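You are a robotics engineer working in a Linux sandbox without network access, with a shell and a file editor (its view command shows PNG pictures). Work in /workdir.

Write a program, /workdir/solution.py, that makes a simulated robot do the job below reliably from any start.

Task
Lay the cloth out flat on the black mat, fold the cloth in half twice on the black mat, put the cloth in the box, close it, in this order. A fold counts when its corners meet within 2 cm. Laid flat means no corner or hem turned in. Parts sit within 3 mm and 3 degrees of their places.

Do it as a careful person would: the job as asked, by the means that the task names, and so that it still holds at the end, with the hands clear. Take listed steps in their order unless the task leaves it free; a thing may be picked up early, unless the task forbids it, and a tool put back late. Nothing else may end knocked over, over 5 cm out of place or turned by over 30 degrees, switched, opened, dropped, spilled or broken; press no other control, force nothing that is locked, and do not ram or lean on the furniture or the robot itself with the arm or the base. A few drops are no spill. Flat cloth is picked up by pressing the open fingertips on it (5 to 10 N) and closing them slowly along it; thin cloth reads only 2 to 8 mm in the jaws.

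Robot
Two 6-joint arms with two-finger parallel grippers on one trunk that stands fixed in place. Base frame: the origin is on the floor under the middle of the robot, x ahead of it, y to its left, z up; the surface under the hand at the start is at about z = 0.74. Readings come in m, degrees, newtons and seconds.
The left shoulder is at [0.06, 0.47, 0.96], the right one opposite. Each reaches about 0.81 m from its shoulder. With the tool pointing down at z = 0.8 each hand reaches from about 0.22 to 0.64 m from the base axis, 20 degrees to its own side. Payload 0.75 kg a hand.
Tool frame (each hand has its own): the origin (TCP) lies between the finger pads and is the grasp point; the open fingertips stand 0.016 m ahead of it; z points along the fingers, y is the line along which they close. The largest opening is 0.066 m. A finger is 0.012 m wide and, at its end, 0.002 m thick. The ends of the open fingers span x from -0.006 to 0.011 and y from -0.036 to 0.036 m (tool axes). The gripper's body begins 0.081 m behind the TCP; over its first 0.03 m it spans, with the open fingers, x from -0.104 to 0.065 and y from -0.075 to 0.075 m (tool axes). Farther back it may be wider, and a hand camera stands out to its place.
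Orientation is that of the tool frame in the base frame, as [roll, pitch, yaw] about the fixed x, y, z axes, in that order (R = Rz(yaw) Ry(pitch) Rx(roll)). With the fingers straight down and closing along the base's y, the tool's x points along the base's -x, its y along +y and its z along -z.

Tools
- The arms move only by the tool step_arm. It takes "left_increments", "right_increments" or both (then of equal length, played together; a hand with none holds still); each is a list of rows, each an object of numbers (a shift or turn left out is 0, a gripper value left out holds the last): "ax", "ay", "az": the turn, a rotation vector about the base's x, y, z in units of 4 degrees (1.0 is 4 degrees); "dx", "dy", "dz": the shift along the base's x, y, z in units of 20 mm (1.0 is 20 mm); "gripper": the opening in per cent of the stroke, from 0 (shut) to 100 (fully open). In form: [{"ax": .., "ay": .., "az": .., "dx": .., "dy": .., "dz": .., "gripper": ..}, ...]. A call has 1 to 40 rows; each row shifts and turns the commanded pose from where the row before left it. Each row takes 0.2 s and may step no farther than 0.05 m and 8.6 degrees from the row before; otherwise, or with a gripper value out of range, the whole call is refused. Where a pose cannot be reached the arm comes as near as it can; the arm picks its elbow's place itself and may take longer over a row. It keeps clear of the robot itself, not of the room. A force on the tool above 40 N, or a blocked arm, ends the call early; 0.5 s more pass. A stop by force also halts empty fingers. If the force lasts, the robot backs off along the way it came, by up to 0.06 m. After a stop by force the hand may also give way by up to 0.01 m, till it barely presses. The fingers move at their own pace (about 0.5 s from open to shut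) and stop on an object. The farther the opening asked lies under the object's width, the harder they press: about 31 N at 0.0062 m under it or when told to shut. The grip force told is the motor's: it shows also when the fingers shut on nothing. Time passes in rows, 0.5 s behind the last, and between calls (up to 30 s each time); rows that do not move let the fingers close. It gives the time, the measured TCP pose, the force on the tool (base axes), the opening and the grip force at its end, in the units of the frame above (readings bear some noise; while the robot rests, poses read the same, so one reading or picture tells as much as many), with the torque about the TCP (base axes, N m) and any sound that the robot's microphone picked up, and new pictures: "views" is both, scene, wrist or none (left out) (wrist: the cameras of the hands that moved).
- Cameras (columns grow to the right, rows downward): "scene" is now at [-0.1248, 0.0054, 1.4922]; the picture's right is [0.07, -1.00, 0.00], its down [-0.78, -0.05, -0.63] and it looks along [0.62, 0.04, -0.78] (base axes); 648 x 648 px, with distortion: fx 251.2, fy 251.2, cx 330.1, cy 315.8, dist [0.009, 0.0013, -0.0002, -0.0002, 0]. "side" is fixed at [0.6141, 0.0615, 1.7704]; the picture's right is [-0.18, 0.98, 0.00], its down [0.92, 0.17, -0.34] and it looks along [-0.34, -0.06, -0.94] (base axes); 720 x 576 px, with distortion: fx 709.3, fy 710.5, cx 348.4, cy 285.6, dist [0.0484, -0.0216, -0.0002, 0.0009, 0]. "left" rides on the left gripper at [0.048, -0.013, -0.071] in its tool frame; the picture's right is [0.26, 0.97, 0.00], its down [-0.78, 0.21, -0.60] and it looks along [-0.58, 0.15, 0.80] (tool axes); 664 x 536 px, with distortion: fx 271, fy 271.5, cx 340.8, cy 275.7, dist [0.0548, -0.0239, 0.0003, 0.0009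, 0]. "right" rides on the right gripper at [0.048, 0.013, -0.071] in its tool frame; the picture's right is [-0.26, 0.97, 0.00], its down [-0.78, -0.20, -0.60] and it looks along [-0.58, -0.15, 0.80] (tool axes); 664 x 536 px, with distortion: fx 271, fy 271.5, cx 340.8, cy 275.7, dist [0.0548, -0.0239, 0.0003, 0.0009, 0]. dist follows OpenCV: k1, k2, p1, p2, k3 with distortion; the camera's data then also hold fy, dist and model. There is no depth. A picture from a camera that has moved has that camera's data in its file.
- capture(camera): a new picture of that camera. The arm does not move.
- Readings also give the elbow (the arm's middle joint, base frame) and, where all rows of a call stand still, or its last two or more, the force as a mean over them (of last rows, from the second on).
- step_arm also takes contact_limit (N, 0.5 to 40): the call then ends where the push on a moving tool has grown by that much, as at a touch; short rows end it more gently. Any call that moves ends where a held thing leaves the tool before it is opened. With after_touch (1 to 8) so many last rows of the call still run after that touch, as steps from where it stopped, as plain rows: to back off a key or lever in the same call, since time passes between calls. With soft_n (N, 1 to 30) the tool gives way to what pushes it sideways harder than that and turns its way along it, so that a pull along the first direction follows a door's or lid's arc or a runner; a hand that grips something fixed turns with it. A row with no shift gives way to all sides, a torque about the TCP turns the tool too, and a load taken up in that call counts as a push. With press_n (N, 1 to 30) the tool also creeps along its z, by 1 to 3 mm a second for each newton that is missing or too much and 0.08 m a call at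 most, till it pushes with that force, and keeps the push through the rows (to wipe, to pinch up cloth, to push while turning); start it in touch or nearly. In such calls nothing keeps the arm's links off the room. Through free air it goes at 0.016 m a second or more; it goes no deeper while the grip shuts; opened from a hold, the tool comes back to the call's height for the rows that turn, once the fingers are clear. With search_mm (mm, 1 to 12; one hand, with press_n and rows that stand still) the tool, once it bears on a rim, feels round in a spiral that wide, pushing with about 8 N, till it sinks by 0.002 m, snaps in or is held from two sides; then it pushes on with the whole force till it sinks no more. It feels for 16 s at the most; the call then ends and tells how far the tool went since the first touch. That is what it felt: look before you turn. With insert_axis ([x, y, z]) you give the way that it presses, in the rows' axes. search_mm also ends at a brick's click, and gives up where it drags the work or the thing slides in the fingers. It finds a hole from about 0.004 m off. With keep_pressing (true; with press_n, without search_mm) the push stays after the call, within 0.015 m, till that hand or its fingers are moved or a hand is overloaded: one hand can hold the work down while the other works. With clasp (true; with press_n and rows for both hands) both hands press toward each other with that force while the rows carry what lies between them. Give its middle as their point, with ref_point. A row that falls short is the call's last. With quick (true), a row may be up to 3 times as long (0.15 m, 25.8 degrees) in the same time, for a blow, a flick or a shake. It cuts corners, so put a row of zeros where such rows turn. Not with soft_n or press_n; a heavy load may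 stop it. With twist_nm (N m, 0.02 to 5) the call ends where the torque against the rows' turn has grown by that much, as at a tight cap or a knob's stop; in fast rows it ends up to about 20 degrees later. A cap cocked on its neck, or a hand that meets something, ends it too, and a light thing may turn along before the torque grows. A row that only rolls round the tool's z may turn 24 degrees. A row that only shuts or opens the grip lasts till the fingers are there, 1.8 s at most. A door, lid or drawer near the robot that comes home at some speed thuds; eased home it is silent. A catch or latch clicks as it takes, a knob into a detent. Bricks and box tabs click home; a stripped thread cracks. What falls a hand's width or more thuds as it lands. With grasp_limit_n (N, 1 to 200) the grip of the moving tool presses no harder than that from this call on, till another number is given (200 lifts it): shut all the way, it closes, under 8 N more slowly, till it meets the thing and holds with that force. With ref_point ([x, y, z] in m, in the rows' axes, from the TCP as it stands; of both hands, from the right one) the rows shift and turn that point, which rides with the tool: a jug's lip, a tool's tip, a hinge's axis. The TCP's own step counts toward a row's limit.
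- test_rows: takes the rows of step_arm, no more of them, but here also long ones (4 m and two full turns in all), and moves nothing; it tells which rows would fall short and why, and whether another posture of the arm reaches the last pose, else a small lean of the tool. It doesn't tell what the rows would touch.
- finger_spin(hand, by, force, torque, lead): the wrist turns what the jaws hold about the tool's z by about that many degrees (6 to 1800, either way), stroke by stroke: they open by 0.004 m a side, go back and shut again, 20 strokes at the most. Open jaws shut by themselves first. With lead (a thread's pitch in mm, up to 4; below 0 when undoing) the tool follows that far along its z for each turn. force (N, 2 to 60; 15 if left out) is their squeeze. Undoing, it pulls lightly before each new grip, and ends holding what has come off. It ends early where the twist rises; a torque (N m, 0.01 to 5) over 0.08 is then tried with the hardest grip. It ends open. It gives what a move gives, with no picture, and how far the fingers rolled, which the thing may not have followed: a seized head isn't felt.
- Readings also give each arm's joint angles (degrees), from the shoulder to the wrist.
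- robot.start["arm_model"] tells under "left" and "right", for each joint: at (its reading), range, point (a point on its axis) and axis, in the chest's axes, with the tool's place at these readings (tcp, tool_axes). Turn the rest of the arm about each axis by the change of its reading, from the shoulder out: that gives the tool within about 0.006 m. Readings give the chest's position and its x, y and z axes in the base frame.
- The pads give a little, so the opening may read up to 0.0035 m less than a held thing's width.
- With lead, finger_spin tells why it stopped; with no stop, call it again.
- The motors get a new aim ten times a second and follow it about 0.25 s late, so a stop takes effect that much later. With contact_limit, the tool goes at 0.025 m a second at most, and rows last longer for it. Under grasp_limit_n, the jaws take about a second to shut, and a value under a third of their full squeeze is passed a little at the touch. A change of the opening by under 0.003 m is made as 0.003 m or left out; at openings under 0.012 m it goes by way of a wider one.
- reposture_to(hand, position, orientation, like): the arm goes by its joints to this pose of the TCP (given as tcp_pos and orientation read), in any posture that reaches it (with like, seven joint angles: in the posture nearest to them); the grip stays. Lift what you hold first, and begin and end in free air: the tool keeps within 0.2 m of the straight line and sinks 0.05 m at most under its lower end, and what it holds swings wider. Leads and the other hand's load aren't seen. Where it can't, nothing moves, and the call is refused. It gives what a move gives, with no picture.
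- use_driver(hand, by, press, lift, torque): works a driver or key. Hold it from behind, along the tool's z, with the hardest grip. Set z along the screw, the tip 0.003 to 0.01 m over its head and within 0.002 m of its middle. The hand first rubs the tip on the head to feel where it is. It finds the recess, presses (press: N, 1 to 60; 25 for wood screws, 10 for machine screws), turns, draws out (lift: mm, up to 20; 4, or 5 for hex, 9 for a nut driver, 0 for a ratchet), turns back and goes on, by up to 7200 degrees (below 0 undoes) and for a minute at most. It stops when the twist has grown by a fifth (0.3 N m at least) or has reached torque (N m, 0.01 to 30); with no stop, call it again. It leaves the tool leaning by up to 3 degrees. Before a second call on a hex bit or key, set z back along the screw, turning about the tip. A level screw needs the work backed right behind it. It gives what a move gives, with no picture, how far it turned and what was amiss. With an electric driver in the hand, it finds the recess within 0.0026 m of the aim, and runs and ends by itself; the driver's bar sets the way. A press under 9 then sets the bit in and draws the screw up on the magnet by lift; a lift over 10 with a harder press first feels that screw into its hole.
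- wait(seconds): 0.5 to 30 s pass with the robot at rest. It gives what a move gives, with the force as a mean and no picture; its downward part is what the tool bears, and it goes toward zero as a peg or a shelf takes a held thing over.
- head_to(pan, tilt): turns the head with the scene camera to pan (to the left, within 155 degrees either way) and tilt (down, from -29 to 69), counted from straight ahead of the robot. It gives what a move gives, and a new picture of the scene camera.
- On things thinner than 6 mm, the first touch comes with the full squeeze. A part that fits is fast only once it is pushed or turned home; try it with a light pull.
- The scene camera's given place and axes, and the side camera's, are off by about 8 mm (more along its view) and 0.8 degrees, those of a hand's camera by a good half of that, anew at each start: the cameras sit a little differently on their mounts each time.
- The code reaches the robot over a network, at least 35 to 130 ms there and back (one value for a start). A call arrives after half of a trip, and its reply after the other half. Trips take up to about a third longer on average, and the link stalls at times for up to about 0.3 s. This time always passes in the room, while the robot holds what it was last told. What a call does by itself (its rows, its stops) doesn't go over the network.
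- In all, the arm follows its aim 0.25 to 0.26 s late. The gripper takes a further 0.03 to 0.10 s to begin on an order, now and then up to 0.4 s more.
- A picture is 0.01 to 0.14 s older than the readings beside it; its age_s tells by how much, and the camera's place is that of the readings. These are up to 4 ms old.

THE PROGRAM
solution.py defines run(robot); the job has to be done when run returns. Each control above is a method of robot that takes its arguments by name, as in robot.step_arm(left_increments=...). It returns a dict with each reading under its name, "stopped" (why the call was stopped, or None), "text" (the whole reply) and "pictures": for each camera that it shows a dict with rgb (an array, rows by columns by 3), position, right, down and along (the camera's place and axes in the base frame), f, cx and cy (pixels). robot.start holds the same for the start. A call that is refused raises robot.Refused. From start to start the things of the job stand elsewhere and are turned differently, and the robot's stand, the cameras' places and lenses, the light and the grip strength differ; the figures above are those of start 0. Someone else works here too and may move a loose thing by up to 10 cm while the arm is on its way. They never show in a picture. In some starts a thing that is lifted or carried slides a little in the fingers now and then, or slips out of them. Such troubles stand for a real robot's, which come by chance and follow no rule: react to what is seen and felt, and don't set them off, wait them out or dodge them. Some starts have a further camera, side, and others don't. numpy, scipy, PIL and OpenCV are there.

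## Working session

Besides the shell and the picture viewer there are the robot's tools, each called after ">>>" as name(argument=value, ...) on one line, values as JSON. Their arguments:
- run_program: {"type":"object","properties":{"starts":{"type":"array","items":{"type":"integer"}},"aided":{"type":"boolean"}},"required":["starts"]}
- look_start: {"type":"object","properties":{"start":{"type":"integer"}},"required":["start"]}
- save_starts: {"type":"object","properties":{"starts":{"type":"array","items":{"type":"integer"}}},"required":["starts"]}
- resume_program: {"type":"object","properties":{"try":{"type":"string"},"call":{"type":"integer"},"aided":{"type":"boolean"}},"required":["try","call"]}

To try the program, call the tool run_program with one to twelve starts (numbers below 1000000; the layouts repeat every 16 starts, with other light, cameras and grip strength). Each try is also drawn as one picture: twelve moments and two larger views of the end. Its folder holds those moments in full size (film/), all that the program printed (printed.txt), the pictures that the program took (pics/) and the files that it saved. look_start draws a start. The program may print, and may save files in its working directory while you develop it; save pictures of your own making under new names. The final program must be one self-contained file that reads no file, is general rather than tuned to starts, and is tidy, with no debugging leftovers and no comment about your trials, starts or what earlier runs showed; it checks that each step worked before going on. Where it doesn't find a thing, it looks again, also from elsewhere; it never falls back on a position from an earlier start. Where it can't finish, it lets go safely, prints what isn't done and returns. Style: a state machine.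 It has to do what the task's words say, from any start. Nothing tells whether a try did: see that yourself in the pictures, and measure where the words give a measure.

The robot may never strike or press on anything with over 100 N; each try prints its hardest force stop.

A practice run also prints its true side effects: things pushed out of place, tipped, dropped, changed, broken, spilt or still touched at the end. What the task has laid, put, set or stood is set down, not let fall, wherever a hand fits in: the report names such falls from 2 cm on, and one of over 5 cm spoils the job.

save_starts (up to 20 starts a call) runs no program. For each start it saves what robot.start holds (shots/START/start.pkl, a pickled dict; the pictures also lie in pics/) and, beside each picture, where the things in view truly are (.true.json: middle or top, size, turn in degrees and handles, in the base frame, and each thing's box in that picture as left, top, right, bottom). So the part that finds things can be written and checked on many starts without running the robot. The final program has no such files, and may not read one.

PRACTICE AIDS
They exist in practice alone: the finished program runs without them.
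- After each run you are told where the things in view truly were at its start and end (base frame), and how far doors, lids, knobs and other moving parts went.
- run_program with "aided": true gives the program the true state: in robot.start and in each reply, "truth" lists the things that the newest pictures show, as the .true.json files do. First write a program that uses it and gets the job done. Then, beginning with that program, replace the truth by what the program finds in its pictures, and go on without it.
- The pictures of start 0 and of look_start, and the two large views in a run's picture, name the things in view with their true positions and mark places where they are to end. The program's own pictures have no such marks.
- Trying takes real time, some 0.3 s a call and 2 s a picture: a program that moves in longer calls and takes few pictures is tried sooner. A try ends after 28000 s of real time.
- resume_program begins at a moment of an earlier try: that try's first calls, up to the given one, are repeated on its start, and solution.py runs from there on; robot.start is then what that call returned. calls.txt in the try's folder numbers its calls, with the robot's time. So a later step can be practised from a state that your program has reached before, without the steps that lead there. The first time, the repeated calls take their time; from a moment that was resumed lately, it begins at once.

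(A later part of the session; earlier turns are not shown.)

View /workdir/view/all_side.png

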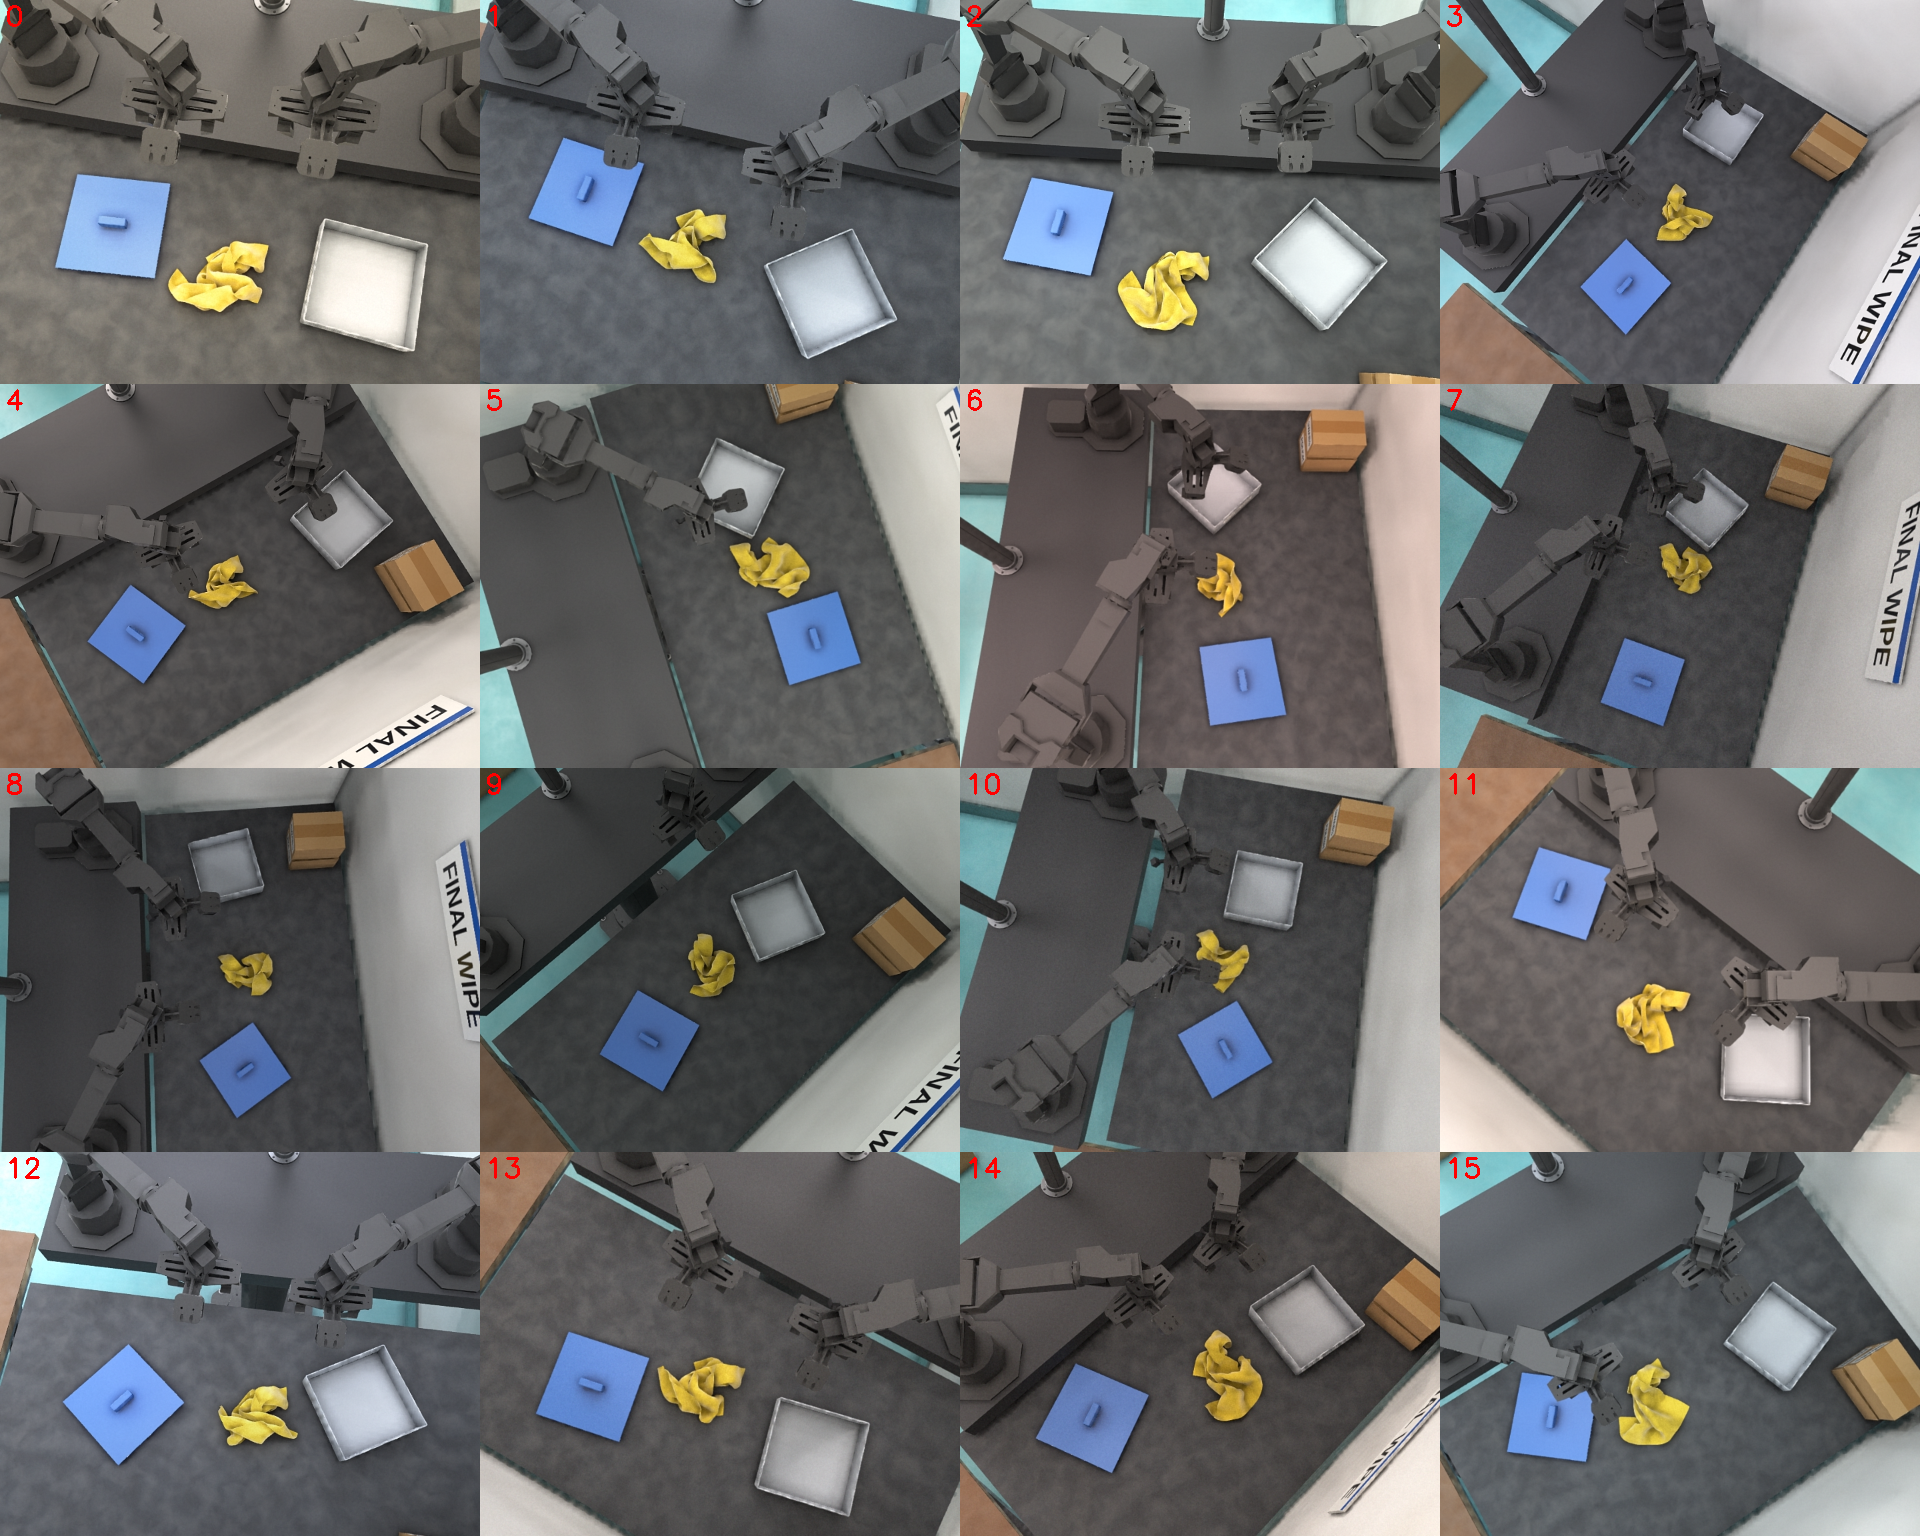

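View /workdir/view/all_scene.png

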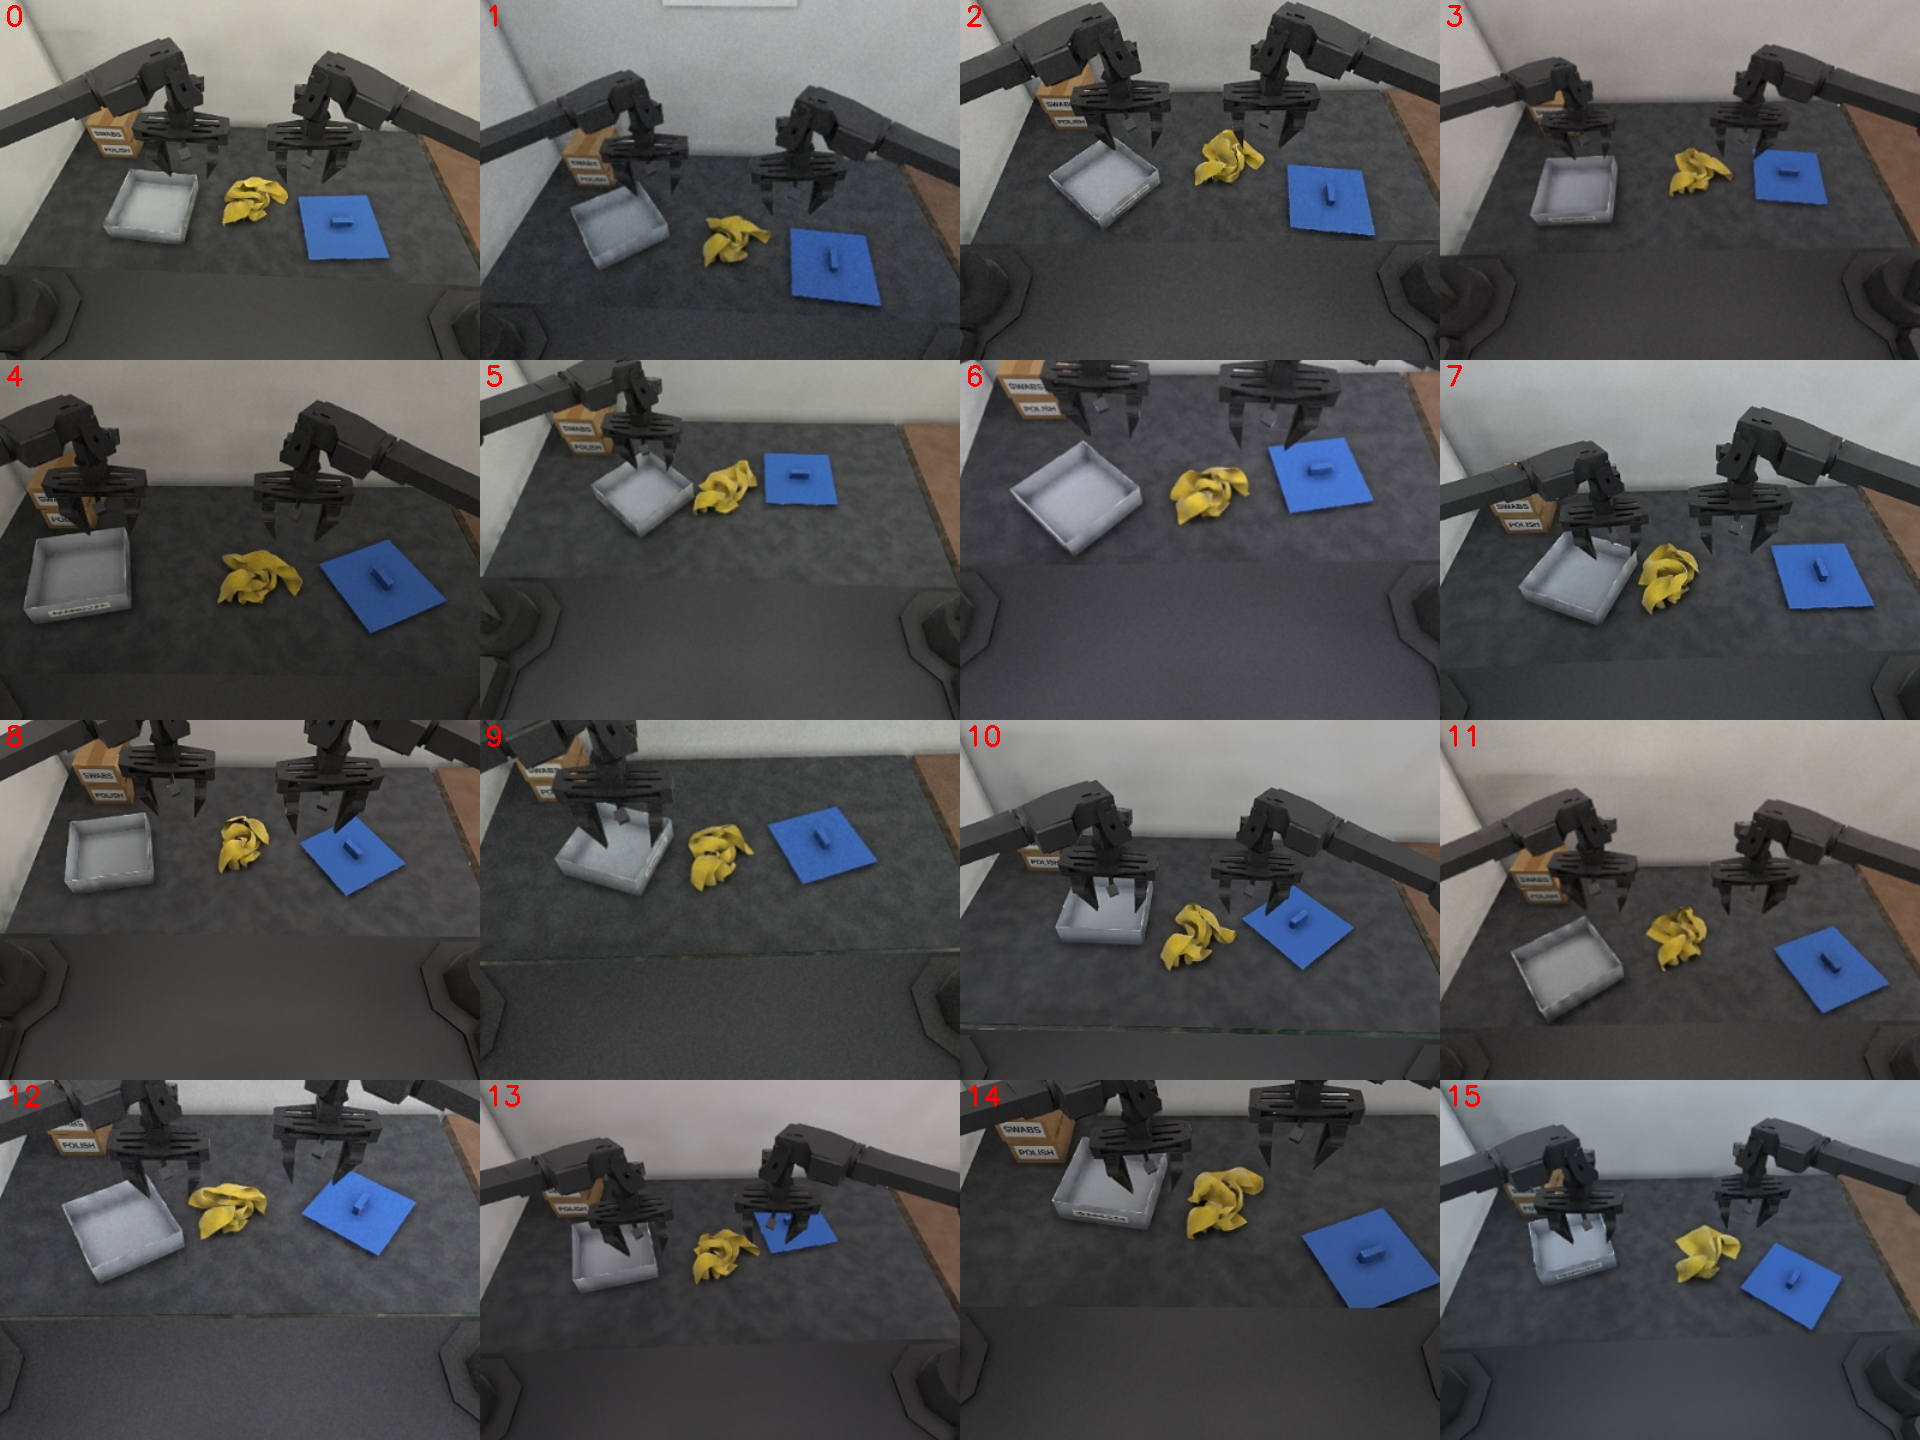

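>>> save_starts(starts=[16,17,18,19,20,21,22,23,24,25,26,27,28,29,30,31])

```text
shots/16: start.pkl, pics/000_scene.true.json, pics/000_right.true.json, pics/000_left.true.json, pics/000_side.true.json
shots/17: start.pkl, pics/000_scene.true.json, pics/000_right.true.json, pics/000_left.true.json, pics/000_side.true.json
shots/18: start.pkl, pics/000_scene.true.json, pics/000_right.true.json, pics/000_left.true.json, pics/000_side.true.json
shots/19: start.pkl, pics/000_scene.true.json, pics/000_right.true.json, pics/000_left.true.json, pics/000_side.true.json
shots/20: start.pkl, pics/000_scene.true.json, pics/000_right.true.json, pics/000_left.true.json, pics/000_side.true.json
shots/21: start.pkl, pics/000_scene.true.json, pics/000_right.true.json, pics/000_left.true.json, pics/000_side.true.json
shots/22: start.pkl, pics/000_scene.true.json, pics/000_right.true.json, pics/000_left.true.json, pics/000_side.true.json
shots/23: start.pkl, pics/000_scene.true.json, pics/000_right.true.json, pics/000_left.true.json, pics/000_side.true.json
shots/24: start.pkl, pics/000_scene.true.json, pics/000_right.true.json, pics/000_left.true.json, pics/000_side.true.json
shots/25: start.pkl, pics/000_scene.true.json, pics/000_right.true.json, pics/000_left.true.json, pics/000_side.true.json
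shots/26: start.pkl, pics/000_scene.true.json, pics/000_right.true.json, pics/000_left.true.json, pics/000_side.true.json
shots/27: start.pkl, pics/000_scene.true.json, pics/000_right.true.json, pics/000_left.true.json, pics/000_side.true.json
shots/28: start.pkl, pics/000_scene.true.json, pics/000_right.true.json, pics/000_left.true.json, pics/000_side.true.json
shots/29: start.pkl, pics/000_scene.true.json, pics/000_right.true.json, pics/000_left.true.json, pics/000_side.true.json
shots/30: start.pkl, pics/000_scene.true.json, pics/000_right.true.json, pics/000_left.true.json, pics/000_side.true.json
shots/31: start.pkl, pics/000_scene.true.json, pics/000_right.true.json, pics/000_left.true.json, pics/000_side.true.json
```

```bash
cd /workdir; python3 - <<'E'
import pickle,json
for s in range(32):
    d=pickle.load(open(f'shots/{s}/start.pkl','rb'))
    p=d['pictures']
    t=json.load(open(f'shots/{s}/pics/000_scene.true.json'))['things']
    c=[o for o in t if o['name']=='cloth']
    print(s,'side' in p,d['left_tcp_pos'],d['right_tcp_pos'],d['head pan, tilt'],p['scene']['position'],p['scene']['f'],p['left']['f'],p['left']['rgb'].shape[:2],d['chest position'], c[0]['centre'] if c else None)
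E
```

```text
0 True [0.2629, 0.1231, 1.0907] [0.2758, -0.0897, 1.0738] [3.8, 51.3] [-0.1248  0.0054  1.4922] 251.2 271.0 (536, 664) [0.0001, -0.0, 0.9599] [0.454, 0.008, 0.764]
1 True [0.3183, 0.1563, 1.0647] [0.2732, -0.0959, 1.069] [2.9, 46.3] [-0.1196  0.0045  1.4997] 259.4 271.0 (536, 664) [-0.0001, 0.0, 0.9598] [0.428, 0.006, 0.763]
2 True [0.2614, 0.1264, 1.0773] [0.2715, -0.1013, 1.0652] [-0.4, 56.3] [-1.3050e-01 -6.0000e-04  1.4852e+00] 262.1 271.0 (536, 664) [0.0001, 0.0002, 0.9599] [0.479, -0.072, 0.762]
3 True [0.3634, 0.207, 0.9859] [0.3253, -0.1399, 1.0274] [-0.9, 55.2] [-1.2910e-01 -1.2000e-03  1.4868e+00] 244.2 271.0 (536, 664) [-0.0, -0.0, 0.9601] [0.488, -0.063, 0.765]
4 True [0.3495, 0.2304, 1.0377] [0.3435, -0.0861, 1.0339] [0.8, 49.7] [-1.2290e-01  1.2000e-03  1.4946e+00] 324.6 271.0 (536, 664) [-0.0001, -0.0001, 0.96] [0.455, -0.025, 0.768]
5 True [0.3775, 0.1795, 1.0076] [0.3468, -0.6912, 0.986] [1.9, 60.0] [-0.1351  0.0023  1.4805] 259.0 271.0 (536, 664) [0.0, -0.0001, 0.96] [0.526, 0.017, 0.761]
6 True [0.3272, 0.1355, 1.0461] [0.2662, -0.1152, 1.0825] [-1.4, 63.6] [-0.1399 -0.0017  1.4762] 295.7 271.0 (536, 664) [-0.0, 0.0, 0.9601] [0.406, -0.037, 0.765]
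7 True [0.3365, 0.111, 0.9883] [0.2715, -0.1032, 1.0625] [-2.4, 49.4] [-0.1228 -0.0035  1.495 ] 286.4 271.0 (536, 664) [0.0001, 0.0001, 0.9599] [0.44, -0.002, 0.765]
8 True [0.3302, 0.1291, 1.0566] [0.2672, -0.1119, 1.0771] [0.4, 61.0] [-1.3640e-01  4.0000e-04  1.4793e+00] 265.6 271.0 (536, 664) [-0.0001, -0.0002, 0.9601] [0.515, 0.004, 0.765]
9 True [0.2676, 0.1116, 1.0775] [0.3252, -0.7196, 1.0505] [-2.3, 57.8] [-0.1323 -0.0029  1.4834] 306.7 271.0 (536, 664) [0.0001, -0.0001, 0.96] [0.506, -0.022, 0.766]
10 True [0.3212, 0.1487, 1.0432] [0.342, -0.0904, 1.0212] [0.8, 48.2] [-1.2140e-01  1.2000e-03  1.4967e+00] 303.9 271.0 (536, 664) [0.0001, -0.0, 0.9599] [0.473, 0.01, 0.764]
11 True [0.3248, 0.1423, 1.0539] [0.3217, -0.1475, 1.0444] [-0.5, 48.0] [-1.2120e-01 -8.0000e-04  1.4971e+00] 269.5 271.0 (536, 664) [-0.0002, 0.0, 0.9599] [0.476, -0.015, 0.764]
12 True [0.3355, 0.1127, 1.0165] [0.3287, -0.1321, 1.0541] [-0.4, 58.5] [-1.3320e-01 -5.0000e-04  1.4824e+00] 317.4 271.0 (536, 664) [-0.0001, 0.0001, 0.9601] [0.523, 0.007, 0.763]
13 True [0.3293, 0.1307, 0.9924] [0.3284, -0.1319, 1.0145] [-2.0, 53.7] [-0.1274 -0.0027  1.4888] 271.6 271.0 (536, 664) [-0.0003, 0.0, 0.9599] [0.499, -0.037, 0.764]
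14 True [0.3404, 0.098, 0.9852] [0.3274, -0.1355, 1.0488] [0.3, 59.4] [-1.3430e-01  4.0000e-04  1.4813e+00] 334.1 271.0 (536, 664) [-0.0001, 0.0, 0.96] [0.495, -0.039, 0.762]
15 True [0.3206, 0.1511, 1.024] [0.3804, -0.1737, 0.9992] [-2.7, 54.3] [-0.1282 -0.0036  1.488 ] 259.0 271.0 (536, 664) [0.0001, -0.0001, 0.9599] [0.48, -0.114, 0.761]
16 True [0.451, 0.3188, 1.0088] [0.2777, -0.0837, 1.0454] [4.1, 62.5] [-0.1386  0.0049  1.4774] 255.0 271.0 (536, 664) [-0.0001, 0.0001, 0.9599] [0.454, 0.008, 0.764]
17 True [0.3768, 0.1826, 1.0062] [0.3469, -0.0692, 1.0143] [2.7, 59.6] [-0.1347  0.0034  1.481 ] 254.4 271.0 (536, 664) [-0.0001, 0.0001, 0.9598] [0.428, 0.006, 0.763]
18 True [0.3275, 0.135, 1.0186] [0.3335, -0.119, 1.0389] [-1.0, 63.9] [-1.4040e-01 -1.2000e-03  1.4757e+00] 285.3 271.0 (536, 664) [-0.0, -0.0, 0.9601] [0.479, -0.072, 0.762]
19 True [0.3335, 0.1192, 1.0176] [0.3722, -0.1904, 1.0141] [-0.3, 44.1] [-1.1740e-01 -5.0000e-04  1.5031e+00] 262.1 271.0 (536, 664) [-0.0001, 0.0, 0.9599] [0.488, -0.063, 0.765]
20 True [0.3655, 0.2037, 1.0165] [0.334, -0.1178, 1.0148] [1.6, 61.1] [-0.1366  0.0019  1.4792] 344.0 271.0 (536, 664) [0.0, 0.0001, 0.9599] [0.455, -0.025, 0.768]
21 True [0.349, 0.2315, 1.0356] [0.3348, -0.1151, 1.0136] [1.1, 60.9] [-1.3510e-01  1.4000e-03  1.4771e+00] 268.9 271.0 (536, 664) [-0.0001, -0.0, 0.9601] [0.526, 0.017, 0.761]
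22 True [0.3733, 0.188, 1.0145] [0.3196, -0.1527, 1.0385] [-2.6, 57.0] [-0.1314 -0.0033  1.4844] 265.2 271.0 (536, 664) [0.0001, -0.0, 0.96] [0.406, -0.037, 0.765]
23 True [0.273, 0.0985, 1.075] [0.3192, -0.1545, 1.0363] [-0.7, 48.3] [-1.2150e-01 -1.1000e-03  1.4966e+00] 287.6 271.0 (536, 664) [0.0, -0.0, 0.96] [0.44, -0.002, 0.765]
24 True [0.3624, 0.2091, 0.992] [0.3334, -0.1191, 1.0296] [-1.2, 43.6] [-0.117  -0.0019  1.5038] 271.3 271.0 (536, 664) [0.0, -0.0, 0.96] [0.515, 0.004, 0.765]
25 True [0.2757, 0.0887, 1.0714] [0.2666, -0.1139, 1.0686] [-1.1, 60.5] [-0.1358 -0.0015  1.4798] 251.6 271.0 (536, 664) [-0.0, 0.0001, 0.96] [0.506, -0.022, 0.766]
26 True [0.3135, 0.164, 1.0385] [0.3347, -0.1157, 0.9804] [1.5, 43.8] [-0.1172  0.0023  1.5034] 308.2 271.0 (536, 664) [0.0002, -0.0, 0.9598] [0.473, 0.01, 0.764]
27 True [0.3886, 0.1543, 0.9603] [0.2633, -0.1212, 1.0857] [-3.5, 55.4] [-0.1295 -0.0047  1.4865] 246.5 271.0 (536, 664) [-0.0001, 0.0001, 0.9601] [0.476, -0.015, 0.764]
28 True [0.263, 0.1227, 1.0892] [0.3128, -0.1666, 1.0694] [-1.0, 52.3] [-1.2580e-01 -1.4000e-03  1.4908e+00] 318.5 271.0 (536, 664) [-0.0001, -0.0002, 0.96] [0.523, 0.007, 0.763]
29 True [0.3212, 0.1502, 1.0305] [0.3274, -0.1344, 1.0326] [-3.1, 59.6] [-0.1347 -0.004   1.481 ] 340.4 271.0 (536, 664) [0.0001, -0.0, 0.96] [0.499, -0.037, 0.764]
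30 True [0.2787, 0.0829, 1.0747] [0.2707, -0.104, 1.0649] [-1.4, 50.8] [-0.1242 -0.0019  1.4929] 283.7 271.0 (536, 664) [0.0, -0.0, 0.9599] [0.495, -0.039, 0.762]
31 True [0.32, 0.1523, 1.0403] [0.3931, -0.1417, 0.961] [-0.2, 47.5] [-1.2060e-01 -2.0000e-04  1.4979e+00] 262.4 271.0 (536, 664) [-0.0, -0.0001, 0.96] [0.48, -0.114, 0.761]
```

```bash
cd /workdir; cat > dev/lib0.py <<'E'
import numpy as np, cv2, time, pickle, math
from scipy.spatial.transform import Rotation as Rot
np.set_printoptions(precision=4, suppress=True, linewidth=160)
DOWN = np.diag([-1.0, 1.0, -1.0])
def rpy(o): return Rot.from_euler('xyz', o, degrees=True).as_matrix()
def rz(a): return Rot.from_euler('z', a, degrees=True).as_matrix()
def ry(a): return Rot.from_euler('y', a, degrees=True).as_matrix()
def rx(a): return Rot.from_euler('x', a, degrees=True).as_matrix()
def rv(R): return Rot.from_matrix(R).as_rotvec(degrees=True)
class Bot:
    def __init__(s, robot):
        s.r = robot; s.last = robot.start; s.log = [('start', {}, robot.start)]
        s.cmd = {h: s.pose(h) for h in ('left', 'right')}
        s.t0 = time.time()
    def pose(s, h): return np.array(s.last[h + '_tcp_pos']), rpy(s.last[h + '_orientation'])
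    def call(s, name, **k):
        t = time.time(); r = getattr(s.r, name)(**k)
        if 'left_tcp_pos' in r: s.last = r
        s.log.append((name, dict(k, cmd={h:(s.cmd[h][0].copy(), s.cmd[h][1].copy()) for h in s.cmd}), r)); s.dt = time.time() - t
        return r
    def move(s, goals, step=0.03, turn=7.0, grip=None, n=None, still=0, **k):
        d = {}
        for h, (p, R) in goals.items():
            p0, R0 = s.cmd[h]
            p = p0 if p is None else np.array(p, float); R = R0 if R is None else R
            d[h] = (p - p0, rv(R @ R0.T)); s.cmd[h] = (p, R)
        n = n or max(1, max(int(math.ceil(max(np.linalg.norm(a) / step, np.linalg.norm(b) / turn))) for a, b in d.values()))
        for h, (a, b) in d.items():
            rows = []
            for i in range(n):
                row = dict(zip(('dx', 'dy', 'dz', 'ax', 'ay', 'az'), map(float, np.r_[a / n / 0.02, b / n / 4])))
                if grip is not None:
                    g = grip[h] if isinstance(grip, dict) else grip
                    row['gripper'] = float(g[i] if np.ndim(g) else g)
                rows.append(row)
            k[h + '_increments'] = rows + [{'dx': 0.0}] * still
        r = s.call('step_arm', **k)
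        for h in goals: s.show(h)
        return r
    def show(s, h):
        r = s.last; p, R = s.pose(h)
        print(f"#{len(s.log)-1} t={r['time']:.1f} rt={s.dt:.1f} {h[0]} p={p} err={(p - s.cmd[h][0]) * 1000} rerr={rv(R @ s.cmd[h][1].T).round(1)} F={r[h + '_wrist_force']} o={r[h + '_opening']} g={r[h + '_grip_force']} {r['stopped'] or ''}")
    def cap(s, c):
        r = s.call('capture', camera=c)
        for t in r.get('truth', []) if isinstance(r.get('truth'), list) else []:
            if t['name'] == 'cloth': print('   truth', t['own_corners'], t['lies_open'], t['top_z'])
        return r
    def save(s): pickle.dump(s.log, open('log.pkl', 'wb'))
E
cat > dev/e1.py <<'E'
def run(robot):
    b = Bot(robot)
    print(robot.start.get('truth'))
    r = b.move({'left': (None, None), 'right': (None, None)}, n=2); print(r['text']); print(list(r))
    p0 = b.cmd['left'][0].copy()
    for d in ([0.05,0,0],[0,0,0],[0.05,0,0],[0,0,0],[0,0,-0.1],[0,0,0],[0.002,0,0],[0.004,0,0],[0.006,0,0],[0.008,0,0]):
        b.move({'left': (p0 + d, DOWN)})
    r = b.move({'left': ([0.36,0.10,0.92], DOWN), 'right': ([0.33,-0.2,0.95], DOWN)}, views='wrist'); print(r['text']); print(r.get('truth'))
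    r = b.call('test_rows', left_increments=[dict(dx=10.0, dz=-8.0, dy=-5.0)]); print(r)
    b.move({'left': ([0.30,0.10,0.80], DOWN)})
    r = b.move({'left': ([0.30,0.10,0.735], DOWN)}, step=0.005, contact_limit=6); print(r['text'])
    b.cmd['left'] = b.pose('left')
    r = b.move({'left': (None, None)}, n=5)
    r = b.move({'left': (None, None)}, n=8, press_n=7, views='wrist'); print(r['text'])
    r = b.move({'left': (b.cmd['left'][0] + [0,0,0.1], None)})
    r = b.cap('side'); print(r['text'], b.dt)
    b.save()
E
cat dev/lib0.py dev/e1.py > solution.py
```

```text
(no output)
```

>>> run_program(starts=[0], aided=true)

```text
start 0: the program ran to its end; ended at 23 s after 19 calls; force stops 0; side effects: none; picture: runs/003_start0/film.png
truly, at the start (base frame, m): cloth middle [0.454, 0.008, 0.764], its own corners [[0.368, 0.081, 0.741], [0.45, -0.004, 0.741], [0.454, -0.095, 0.751], [0.493, 0.087, 0.741]], 21% lying open; box top [0.416, 0.294, 0.744], turned -4.0 degrees; cloth box middle [0.416, 0.294, 0.77], turned -4.0 degrees; box lid middle [0.383, -0.254, 0.759], turned 94.0 degrees
truly, at the end (base frame, m): cloth middle [0.454, 0.008, 0.764], its own corners [[0.368, 0.081, 0.741], [0.45, -0.004, 0.741], [0.454, -0.095, 0.751], [0.493, 0.087, 0.741]], 21% lying open; box top [0.416, 0.294, 0.744], turned -4.0 degrees; cloth box middle [0.416, 0.294, 0.77], turned -4.0 degrees; box lid middle [0.383, -0.254, 0.759], turned 94.0 degrees
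opped in row 13 (left hand): the force on the tool changed by as much as was asked; the commanded pose now lies on the row's line, as far along as the tool got
time: 17.4
left_tcp_pos: [0.299, 0.1018, 0.7566]
left_orientation: [-179.2, 0.4, 179.9]
left_wrist_force: [-2.2, 1.6, 0.3]
left_wrist_torque: [-0.1, -0.08, 0.01]
left_opening: 0.0659
left_grip_force: 0.0
left_joint angles: [57.0, 35.8, 0.0, 99.1, 0.2, 44.2, 56.6]
left_elbow: [0.1821, 0.282, 1.1679]
right_tcp_pos: [0.3286, -0.2015, 0.9454]
right_orientation: [-179.1, -0.9, 179.9]
right_wrist_force: [1.0, -0.7, -0.1]
right_wrist_torque: [0.03, 0.03, 0.0]
right_opening: 0.066
right_grip_force: 0.2
right_joint angles: [45.0, 8.4, 0.0, 101.8, 0.0, 71.1, 45.1]
right_elbow: [0.133, -0.397, 1.2481]
left joints allow a turn about the tool's z of: [230.0, -120.0]
chest position: [0.0001, -0.0, 0.9599]
chest axes: [[1.0, 0.0, 0.0], [0.0, 1.0, 0.0], [0.0, 0.0, 1.0]]
head pan, tilt: [3.8, 51.3]
stopped in row 13 (left hand): the force on the tool changed by as much as was asked; the commanded pose now lies on the row's line, as far along as the tool got
#16 t=18.9 rt=0.8 l p=[0.2991 0.1017 0.7567] err=[ 0.1 -0.1  0.1] rerr=[0.  0.1 0. ] F=[-1.1, 0.9, 0.2] o=0.066 g=0.1 
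#17 t=21.1 rt=2.4 l p=[0.2996 0.1008 0.7567] err=[ 0.6 -1.   0.1] rerr=[-0.2 -0.1  0.1] F=[-2.2, 4.5, 8.3] o=0.066 g=0.1 
time: 21.1
left_tcp_pos: [0.2996, 0.1008, 0.7567]
left_orientation: [-179.0, 0.5, -180.0]
left_wrist_force: [-2.2, 4.5, 8.3]
left_mean force: [-3.09, 4.86, 9.77]
left_wrist_torque: [0.23, -0.06, 0.06]
left_opening: 0.066
left_grip_force: 0.1
left_joint angles: [56.9, 35.9, 0.0, 99.1, 0.2, 44.0, 56.7]
left_elbow: [0.1821, 0.282, 1.1679]
right_tcp_pos: [0.3285, -0.2012, 0.9455]
right_orientation: [-179.1, -0.8, 179.9]
right_wrist_force: [-1.2, -1.0, -0.4]
right_mean force: [-0.01, -0.65, -0.14]
right_wrist_torque: [0.07, -0.02, 0.01]
right_opening: 0.066
right_grip_force: 0.1
right_joint angles: [45.0, 8.4, 0.0, 101.7, 0.0, 71.2, 45.1]
right_elbow: [0.133, -0.397, 1.2481]
left joints allow a turn about the tool's z of: [230.0, -120.0]
chest position: [0.0, -0.0, 0.9599]
chest axes: [[1.0, 0.0, 0.0001], [0.0, 1.0, 0.0], [-0.0001, 0.0, 1.0]]
head pan, tilt: [3.8, 51.3]
#18 t=22.5 rt=0.8 l p=[0.2964 0.1043 0.8378] err=[ -2.6   2.5 -18.8] rerr=[ 1.6  1.1 -0.2] F=[-0.7, -0.5, -2.9] o=0.066 g=0.1 
   truth [[0.368, 0.081, 0.741], [0.45, -0.004, 0.741], [0.454, -0.095, 0.751], [0.493, 0.087, 0.741]] 0.21 0.809
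taken 0.8665783405303955
```

```bash
cd /workdir; ls -R runs/003_start0 | head -50; grep -v -E '^(left|right|chest|head|time)' runs/003_start0/printed.txt | cut -c1-700; cat runs/003_start0/calls.txt | cut -c1-200 | head -8
```

```text
runs/003_start0:
calls.txt
film
film.png
log.pkl
pics
printed.txt
solution.py

runs/003_start0/film:
00_0s.png
01_0s.png
02_6s.png
03_6s.png
04_6s.png
05_13s.png
06_13s.png
07_19s.png
08_19s.png
09_19s.png
10_23s.png
11_23s.png

runs/003_start0/pics:
000_left.json
000_left.png
000_right.json
000_right.png
000_scene.json
000_scene.png
000_side.json
000_side.png
013_left.json
013_left.png
013_right.json
013_right.png
020_left.json
020_left.png
022_side.json
022_side.png
[{'name': 'cloth', 'centre': [0.454, 0.008, 0.764], 'corners': [[0.519, -0.08, 0.764], [0.493, 0.087, 0.741], [0.369, 0.089, 0.752], [0.468, -0.101, 0.752]], 'top_z': 0.809, 'own_corners': [[0.368, 0.081, 0.741], [0.45, -0.004, 0.741], [0.454, -0.095, 0.751], [0.493, 0.087, 0.741]], 'lies_open': 0.21}, {'name': 'box', 'top': [0.416, 0.294, 0.744], 'size': [0.206, 0.206], 'yaw': -4.0}, {'name': 'cloth box', 'centre': [0.416, 0.294, 0.77], 'size': [0.216, 0.216, 0.06], 'yaw': -4.0, 'tilt': 0, 'foot_top_z': [0.74, 0.8]}, {'name': 'box lid', 'centre': [0.383, -0.254, 0.759], 'size': [0.216, 0.216, 0.039], 'yaw': 94.0, 'tilt': 0, 'foot_top_z': [0.74, 0.779]}]
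#1 t=1.0 rt=0.5 l p=[0.2629 0.1232 1.0906] err=[ 0.   0.1 -0.1] rerr=[0. 0. 0.] F=[-0.1, -0.8, 0.3] o=0.066 g=0.1 
#1 t=1.0 rt=0.5 r p=[ 0.2758 -0.0898  1.0739] err=[ 0.  -0.1  0.1] rerr=[-0.1 -0.   0.1] F=[-2.0, -1.8, -1.5] o=0.066 g=0.0 
['stopped', 'text', 'time', 'left_tcp_pos', 'left_orientation', 'left_wrist_force', 'left_mean force', 'left_wrist_torque', 'left_opening', 'left_grip_force', 'left_joint angles', 'left_elbow', 'right_tcp_pos', 'right_orientation', 'right_wrist_force', 'right_mean force', 'right_wrist_torque', 'right_opening', 'right_grip_force', 'right_joint angles', 'right_elbow', "left joints allow a turn about the tool's z of", "right joints allow a turn about the tool's z of", 'chest position', 'chest axes', 'head pan, tilt', 'truth', 'pictures']
#2 t=2.0 rt=0.5 l p=[0.3106 0.1245 1.0929] err=[-2.3  1.4  2.2] rerr=[-0.3 -0.1  0.1] F=[-4.6, 6.1, -5.0] o=0.066 g=0.1 
#3 t=2.9 rt=0.6 l p=[0.2661 0.1202 1.0836] err=[ 3.2 -2.9 -7.1] rerr=[ 1.   0.7 -0.1] F=[4.2, -7.9, 3.6] o=0.066 g=0.0 
#4 t=3.9 rt=0.5 l p=[0.3098 0.1246 1.0935] err=[-3.1  1.5  2.8] rerr=[-0.3 -0.1 -0. ] F=[-5.2, 6.5, -4.9] o=0.066 g=0.1 
#5 t=4.8 rt=0.5 l p=[0.2666 0.1202 1.0824] err=[ 3.7 -2.9 -8.3] rerr=[ 1.   0.7 -0.1] F=[5.2, -7.1, 3.7] o=0.066 g=0.1 
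#6 t=6.2 rt=0.7 l p=[0.2632 0.1235 0.9897] err=[ 0.3  0.4 -1. ] rerr=[ 0.3  0.3 -0. ] F=[2.4, -4.6, 2.4] o=0.066 g=0.0 
#7 t=7.5 rt=1.2 l p=[0.2633 0.123  1.0821] err=[ 0.4 -0.1 -8.6] rerr=[ 0.9  0.6 -0. ] F=[-0.5, 2.5, -2.8] o=0.066 g=0.0 
#8 t=8.3 rt=0.4 l p=[0.264  0.1228 1.0847] err=[-0.9 -0.3 -6. ] rerr=[ 0.7  0.5 -0. ] F=[-2.2, 2.4, -4.6] o=0.066 g=0.1 
#9 t=9.0 rt=0.4 l p=[0.2658 0.1232 1.0872] err=[-1.1  0.1 -3.5] rerr=[ 0.4  0.4 -0. ] F=[-2.3, 2.8, -5.0] o=0.066 g=0.0 
#10 t=9.8 rt=0.4 l p=[0.2671 0.1231 1.0886] err=[-1.8  0.  -2.1] rerr=[ 0.2  0.2 -0. ] F=[-2.9, 3.5, -5.0] o=0.066 g=0.1 
#11 t=10.6 rt=0.4 l p=[0.2697 0.1242 1.09  ] err=[-1.2  1.1 -0.7] rerr=[ 0.1  0.2 -0. ] F=[-3.5, 4.3, -4.7] o=0.066 g=0.1 
#12 t=12.5 rt=2.7 l p=[0.3583 0.1022 0.9252] err=[-1.7  2.2  5.2] rerr=[-0.5 -0.2 -0. ] F=[-0.4, 1.0, 0.8] o=0.066 g=0.0 
#12 t=12.5 rt=2.7 r p=[ 0.3285 -0.2     0.9456] err=[-1.5  0.  -4.4] rerr=[-0.9  1.   0. ] F=[5.3, 4.8, 0.1] o=0.066 g=0.1 
[{'name': 'cloth', 'centre': [0.454, 0.008, 0.764], 'corners': [[0.519, -0.08, 0.764], [0.493, 0.087, 0.741], [0.369, 0.089, 0.752], [0.468, -0.101, 0.752]], 'top_z': 0.809, 'own_corners': [[0.368, 0.081, 0.741], [0.45, -0.004, 0.741], [0.454, -0.095, 0.751], [0.493, 0.087, 0.741]], 'lies_open': 0.21}, {'name': 'box', 'top': [0.416, 0.294, 0.744], 'size': [0.206, 0.206], 'yaw': -4.0}, {'name': 'cloth box', 'centre': [0.416, 0.294, 0.77], 'size': [0.216, 0.216, 0.06], 'yaw': -4.0, 'tilt': 0, 'foot_top_z': [0.74, 0.8]}, {'name': 'box lid', 'centre': [0.383, -0.254, 0.759], 'size': [0.216, 0.216, 0.039], 'yaw': 94.0, 'tilt': 0, 'foot_top_z': [0.74, 0.779]}]
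{'stopped': None, 'text': 'left hand would fall short: row 1 (row 1: joint 2 at its end (1 is at the shoulder); short by 0.101 m and 0.0 degrees; no clear posture reaches the last pose from here)', 'left hand would fall short': 'row 1 (row 1: joint 2 at its end (1 is at the shoulder); short by 0.101 m and 0.0 degrees; no clear posture reaches the last pose from here)', 'truth': [{'name': 'cloth', 'centre': [0.454, 0.008, 0.764], 'corners': [[0.519, -0.08, 0.764], [0.493, 0.087, 0.741], [0.369, 0.089, 0.752], [0.468, -0.101, 0.752]], 'top_z': 0.809, 'own_corners': [[0.368, 0.081, 0.741], [0.45, -0.004, 0.741], [0.454, -0.095, 0.751], [0.493, 0.087, 0.741]], 'lies_open': 0.21}, {'name': 'box',
#14 t=14.1 rt=0.8 l p=[0.3004 0.1022 0.8083] err=[0.4 2.2 8.3] rerr=[-0.8 -0.3 -0.1] F=[0.9, -1.7, 2.0] o=0.066 g=0.1 
#15 t=17.4 rt=1.5 l p=[0.299  0.1018 0.7566] err=[-1.   1.8 21.6] rerr=[-0.8 -0.4 -0.1] F=[-2.2, 1.6, 0.3] o=0.0659 g=0.0 stopped in row 13 (left hand): the force on the tool changed by as much as was asked; the commanded pose now lies on the row's line, as far along as the tool got
stopped in row 13 (left hand): the force on the tool changed by as much as was asked; the commanded pose now lies on the row's line, as far along as the tool got
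#16 t=18.9 rt=0.8 l p=[0.2991 0.1017 0.7567] err=[ 0.1 -0.1  0.1] rerr=[0.  0.1 0. ] F=[-1.1, 0.9, 0.2] o=0.066 g=0.1 
#17 t=21.1 rt=2.4 l p=[0.2996 0.1008 0.7567] err=[ 0.6 -1.   0.1] rerr=[-0.2 -0.1  0.1] F=[-2.2, 4.5, 8.3] o=0.066 g=0.1 
#18 t=22.5 rt=0.8 l p=[0.2964 0.1043 0.8378] err=[ -2.6   2.5 -18.8] rerr=[ 1.6  1.1 -0.2] F=[-0.7, -0.5, -2.9] o=0.066 g=0.1 
   truth [[0.368, 0.081, 0.741], [0.45, -0.004, 0.741], [0.454, -0.095, 0.751], [0.493, 0.087, 0.741]] 0.21 0.809
taken 0.8665783405303955
1 1.0 s step_arm
2 2.0 s step_arm
3 2.9 s step_arm
4 3.9 s step_arm
5 4.8 s step_arm
6 6.2 s step_arm
7 7.5 s step_arm
8 8.3 s step_arm
```

```bash
cd /workdir; cat > dev/mont.py <<'E'
import sys,cv2,numpy as np,glob,os
def mont(files,out,cols=3,w=500,crop=None):
    ims=[]
    for f in files:
        im=cv2.imread(f) if isinstance(f,str) else f
        if crop and isinstance(f,str) and 'scene' in f: im=im[120:450,130:530]
        h=int(w*0.807); s=min(w/im.shape[1],h/im.shape[0]); im=cv2.resize(im,None,fx=s,fy=s,interpolation=cv2.INTER_AREA if s<1 else cv2.INTER_CUBIC)
        c=np.zeros((h,w,3),np.uint8); c[:im.shape[0],:im.shape[1]]=im[:h,:w]
        if isinstance(f,str): cv2.putText(c,os.path.basename(f)[:-4],(4,16),0,0.55,(0,0,255),2)
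        ims.append(c)
    while len(ims)%cols: ims.append(np.zeros_like(ims[0]))
    cv2.imwrite(out,np.vstack([np.hstack(ims[i:i+cols]) for i in range(0,len(ims),cols)]))
if __name__=='__main__':
    cols=int(sys.argv[1]); w=int(sys.argv[2])
    mont(sys.argv[3:],'/workdir/view/m.png',cols,w,True)
E
python3 dev/mont.py 2 600 runs/003_start0/pics/0[12]*.png
```

```text
(no output)
```

View /workdir/view/m.png

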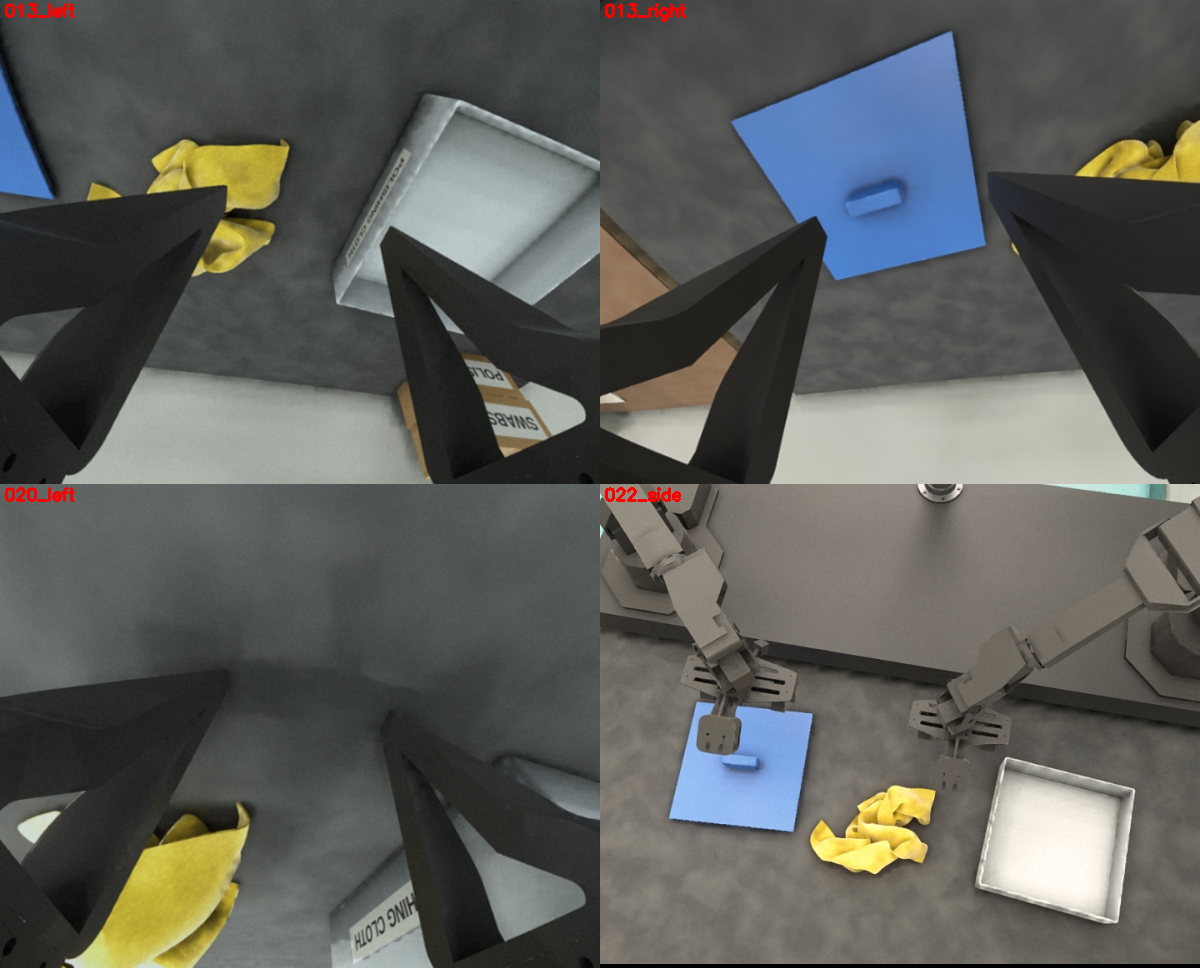

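```bash
cd /workdir; cat >> dev/lib0.py <<'E'
SH = {'left': np.array([0.06, 0.47, 0.96]), 'right': np.array([0.06, -0.47, 0.96])}
def tool(h, p, yaw=0.0, lean=0.0):
    """down, turned by yaw about z, leaned outward from the shoulder by lean"""
    u = np.array([p[0] - SH[h][0], p[1] - SH[h][1], 0]); u /= np.linalg.norm(u)
    ax = np.cross(u, [0, 0, 1.0])
    return Rot.from_rotvec(ax * lean, degrees=True).as_matrix() @ rz(yaw) @ DOWN
def cloth(r): return [t for t in r['truth'] if t['name'] == 'cloth'][0]
def touch(b, h, z=0.756, lim=6):
    p, R = b.cmd[h]
    p0 = p.copy(); p1 = np.array([p[0], p[1], z - 0.02])
    r = b.move({h: (p1, None)}, step=0.004, contact_limit=lim)
    if r['stopped']:
        q = b.pose(h)[0]; b.cmd[h] = (np.array([p[0], p[1], q[2]]), R)
def pinch(b, h, n=7, g0=100):
    b.move({h: (None, None)}, n=14, grip=np.r_[[g0]*4, np.linspace(g0, 0, 10)], press_n=n, still=2)
E
cat > dev/e2.py <<'E'
def run(robot):
    b = Bot(robot)
    c = np.array(cloth(robot.start)['own_corners'])
    b.move({'right': ([0.30,-0.25,0.95], DOWN)})
    p = c[0] + [0.018, -0.018, 0]
    R = tool('left', p, 45)
    b.move({'left': ([p[0],p[1],0.84], R)}, views='wrist')
    b.move({'left': ([p[0],p[1],0.78], R)}, views='wrist')
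    touch(b, 'left')
    b.cap('left')
    pinch(b, 'left')
    b.cap('left')
    b.move({'left': ([p[0],p[1],0.85], R)}, step=0.02, views='wrist'); b.cap('side')
    b.move({'left': ([0.40,0.0,1.0], R)}, step=0.02); b.cap('side')
    b.move({'left': ([0.40,0.0,1.20], tool('left',[0.4,0,0],45,40))}, step=0.02); b.cap('side'); b.cap('scene'); b.cap('right')
    b.call('wait', seconds=2); b.cap('scene')
    b.save()
E
cat dev/lib0.py dev/e2.py > solution.py
```

```text
(no output)
```

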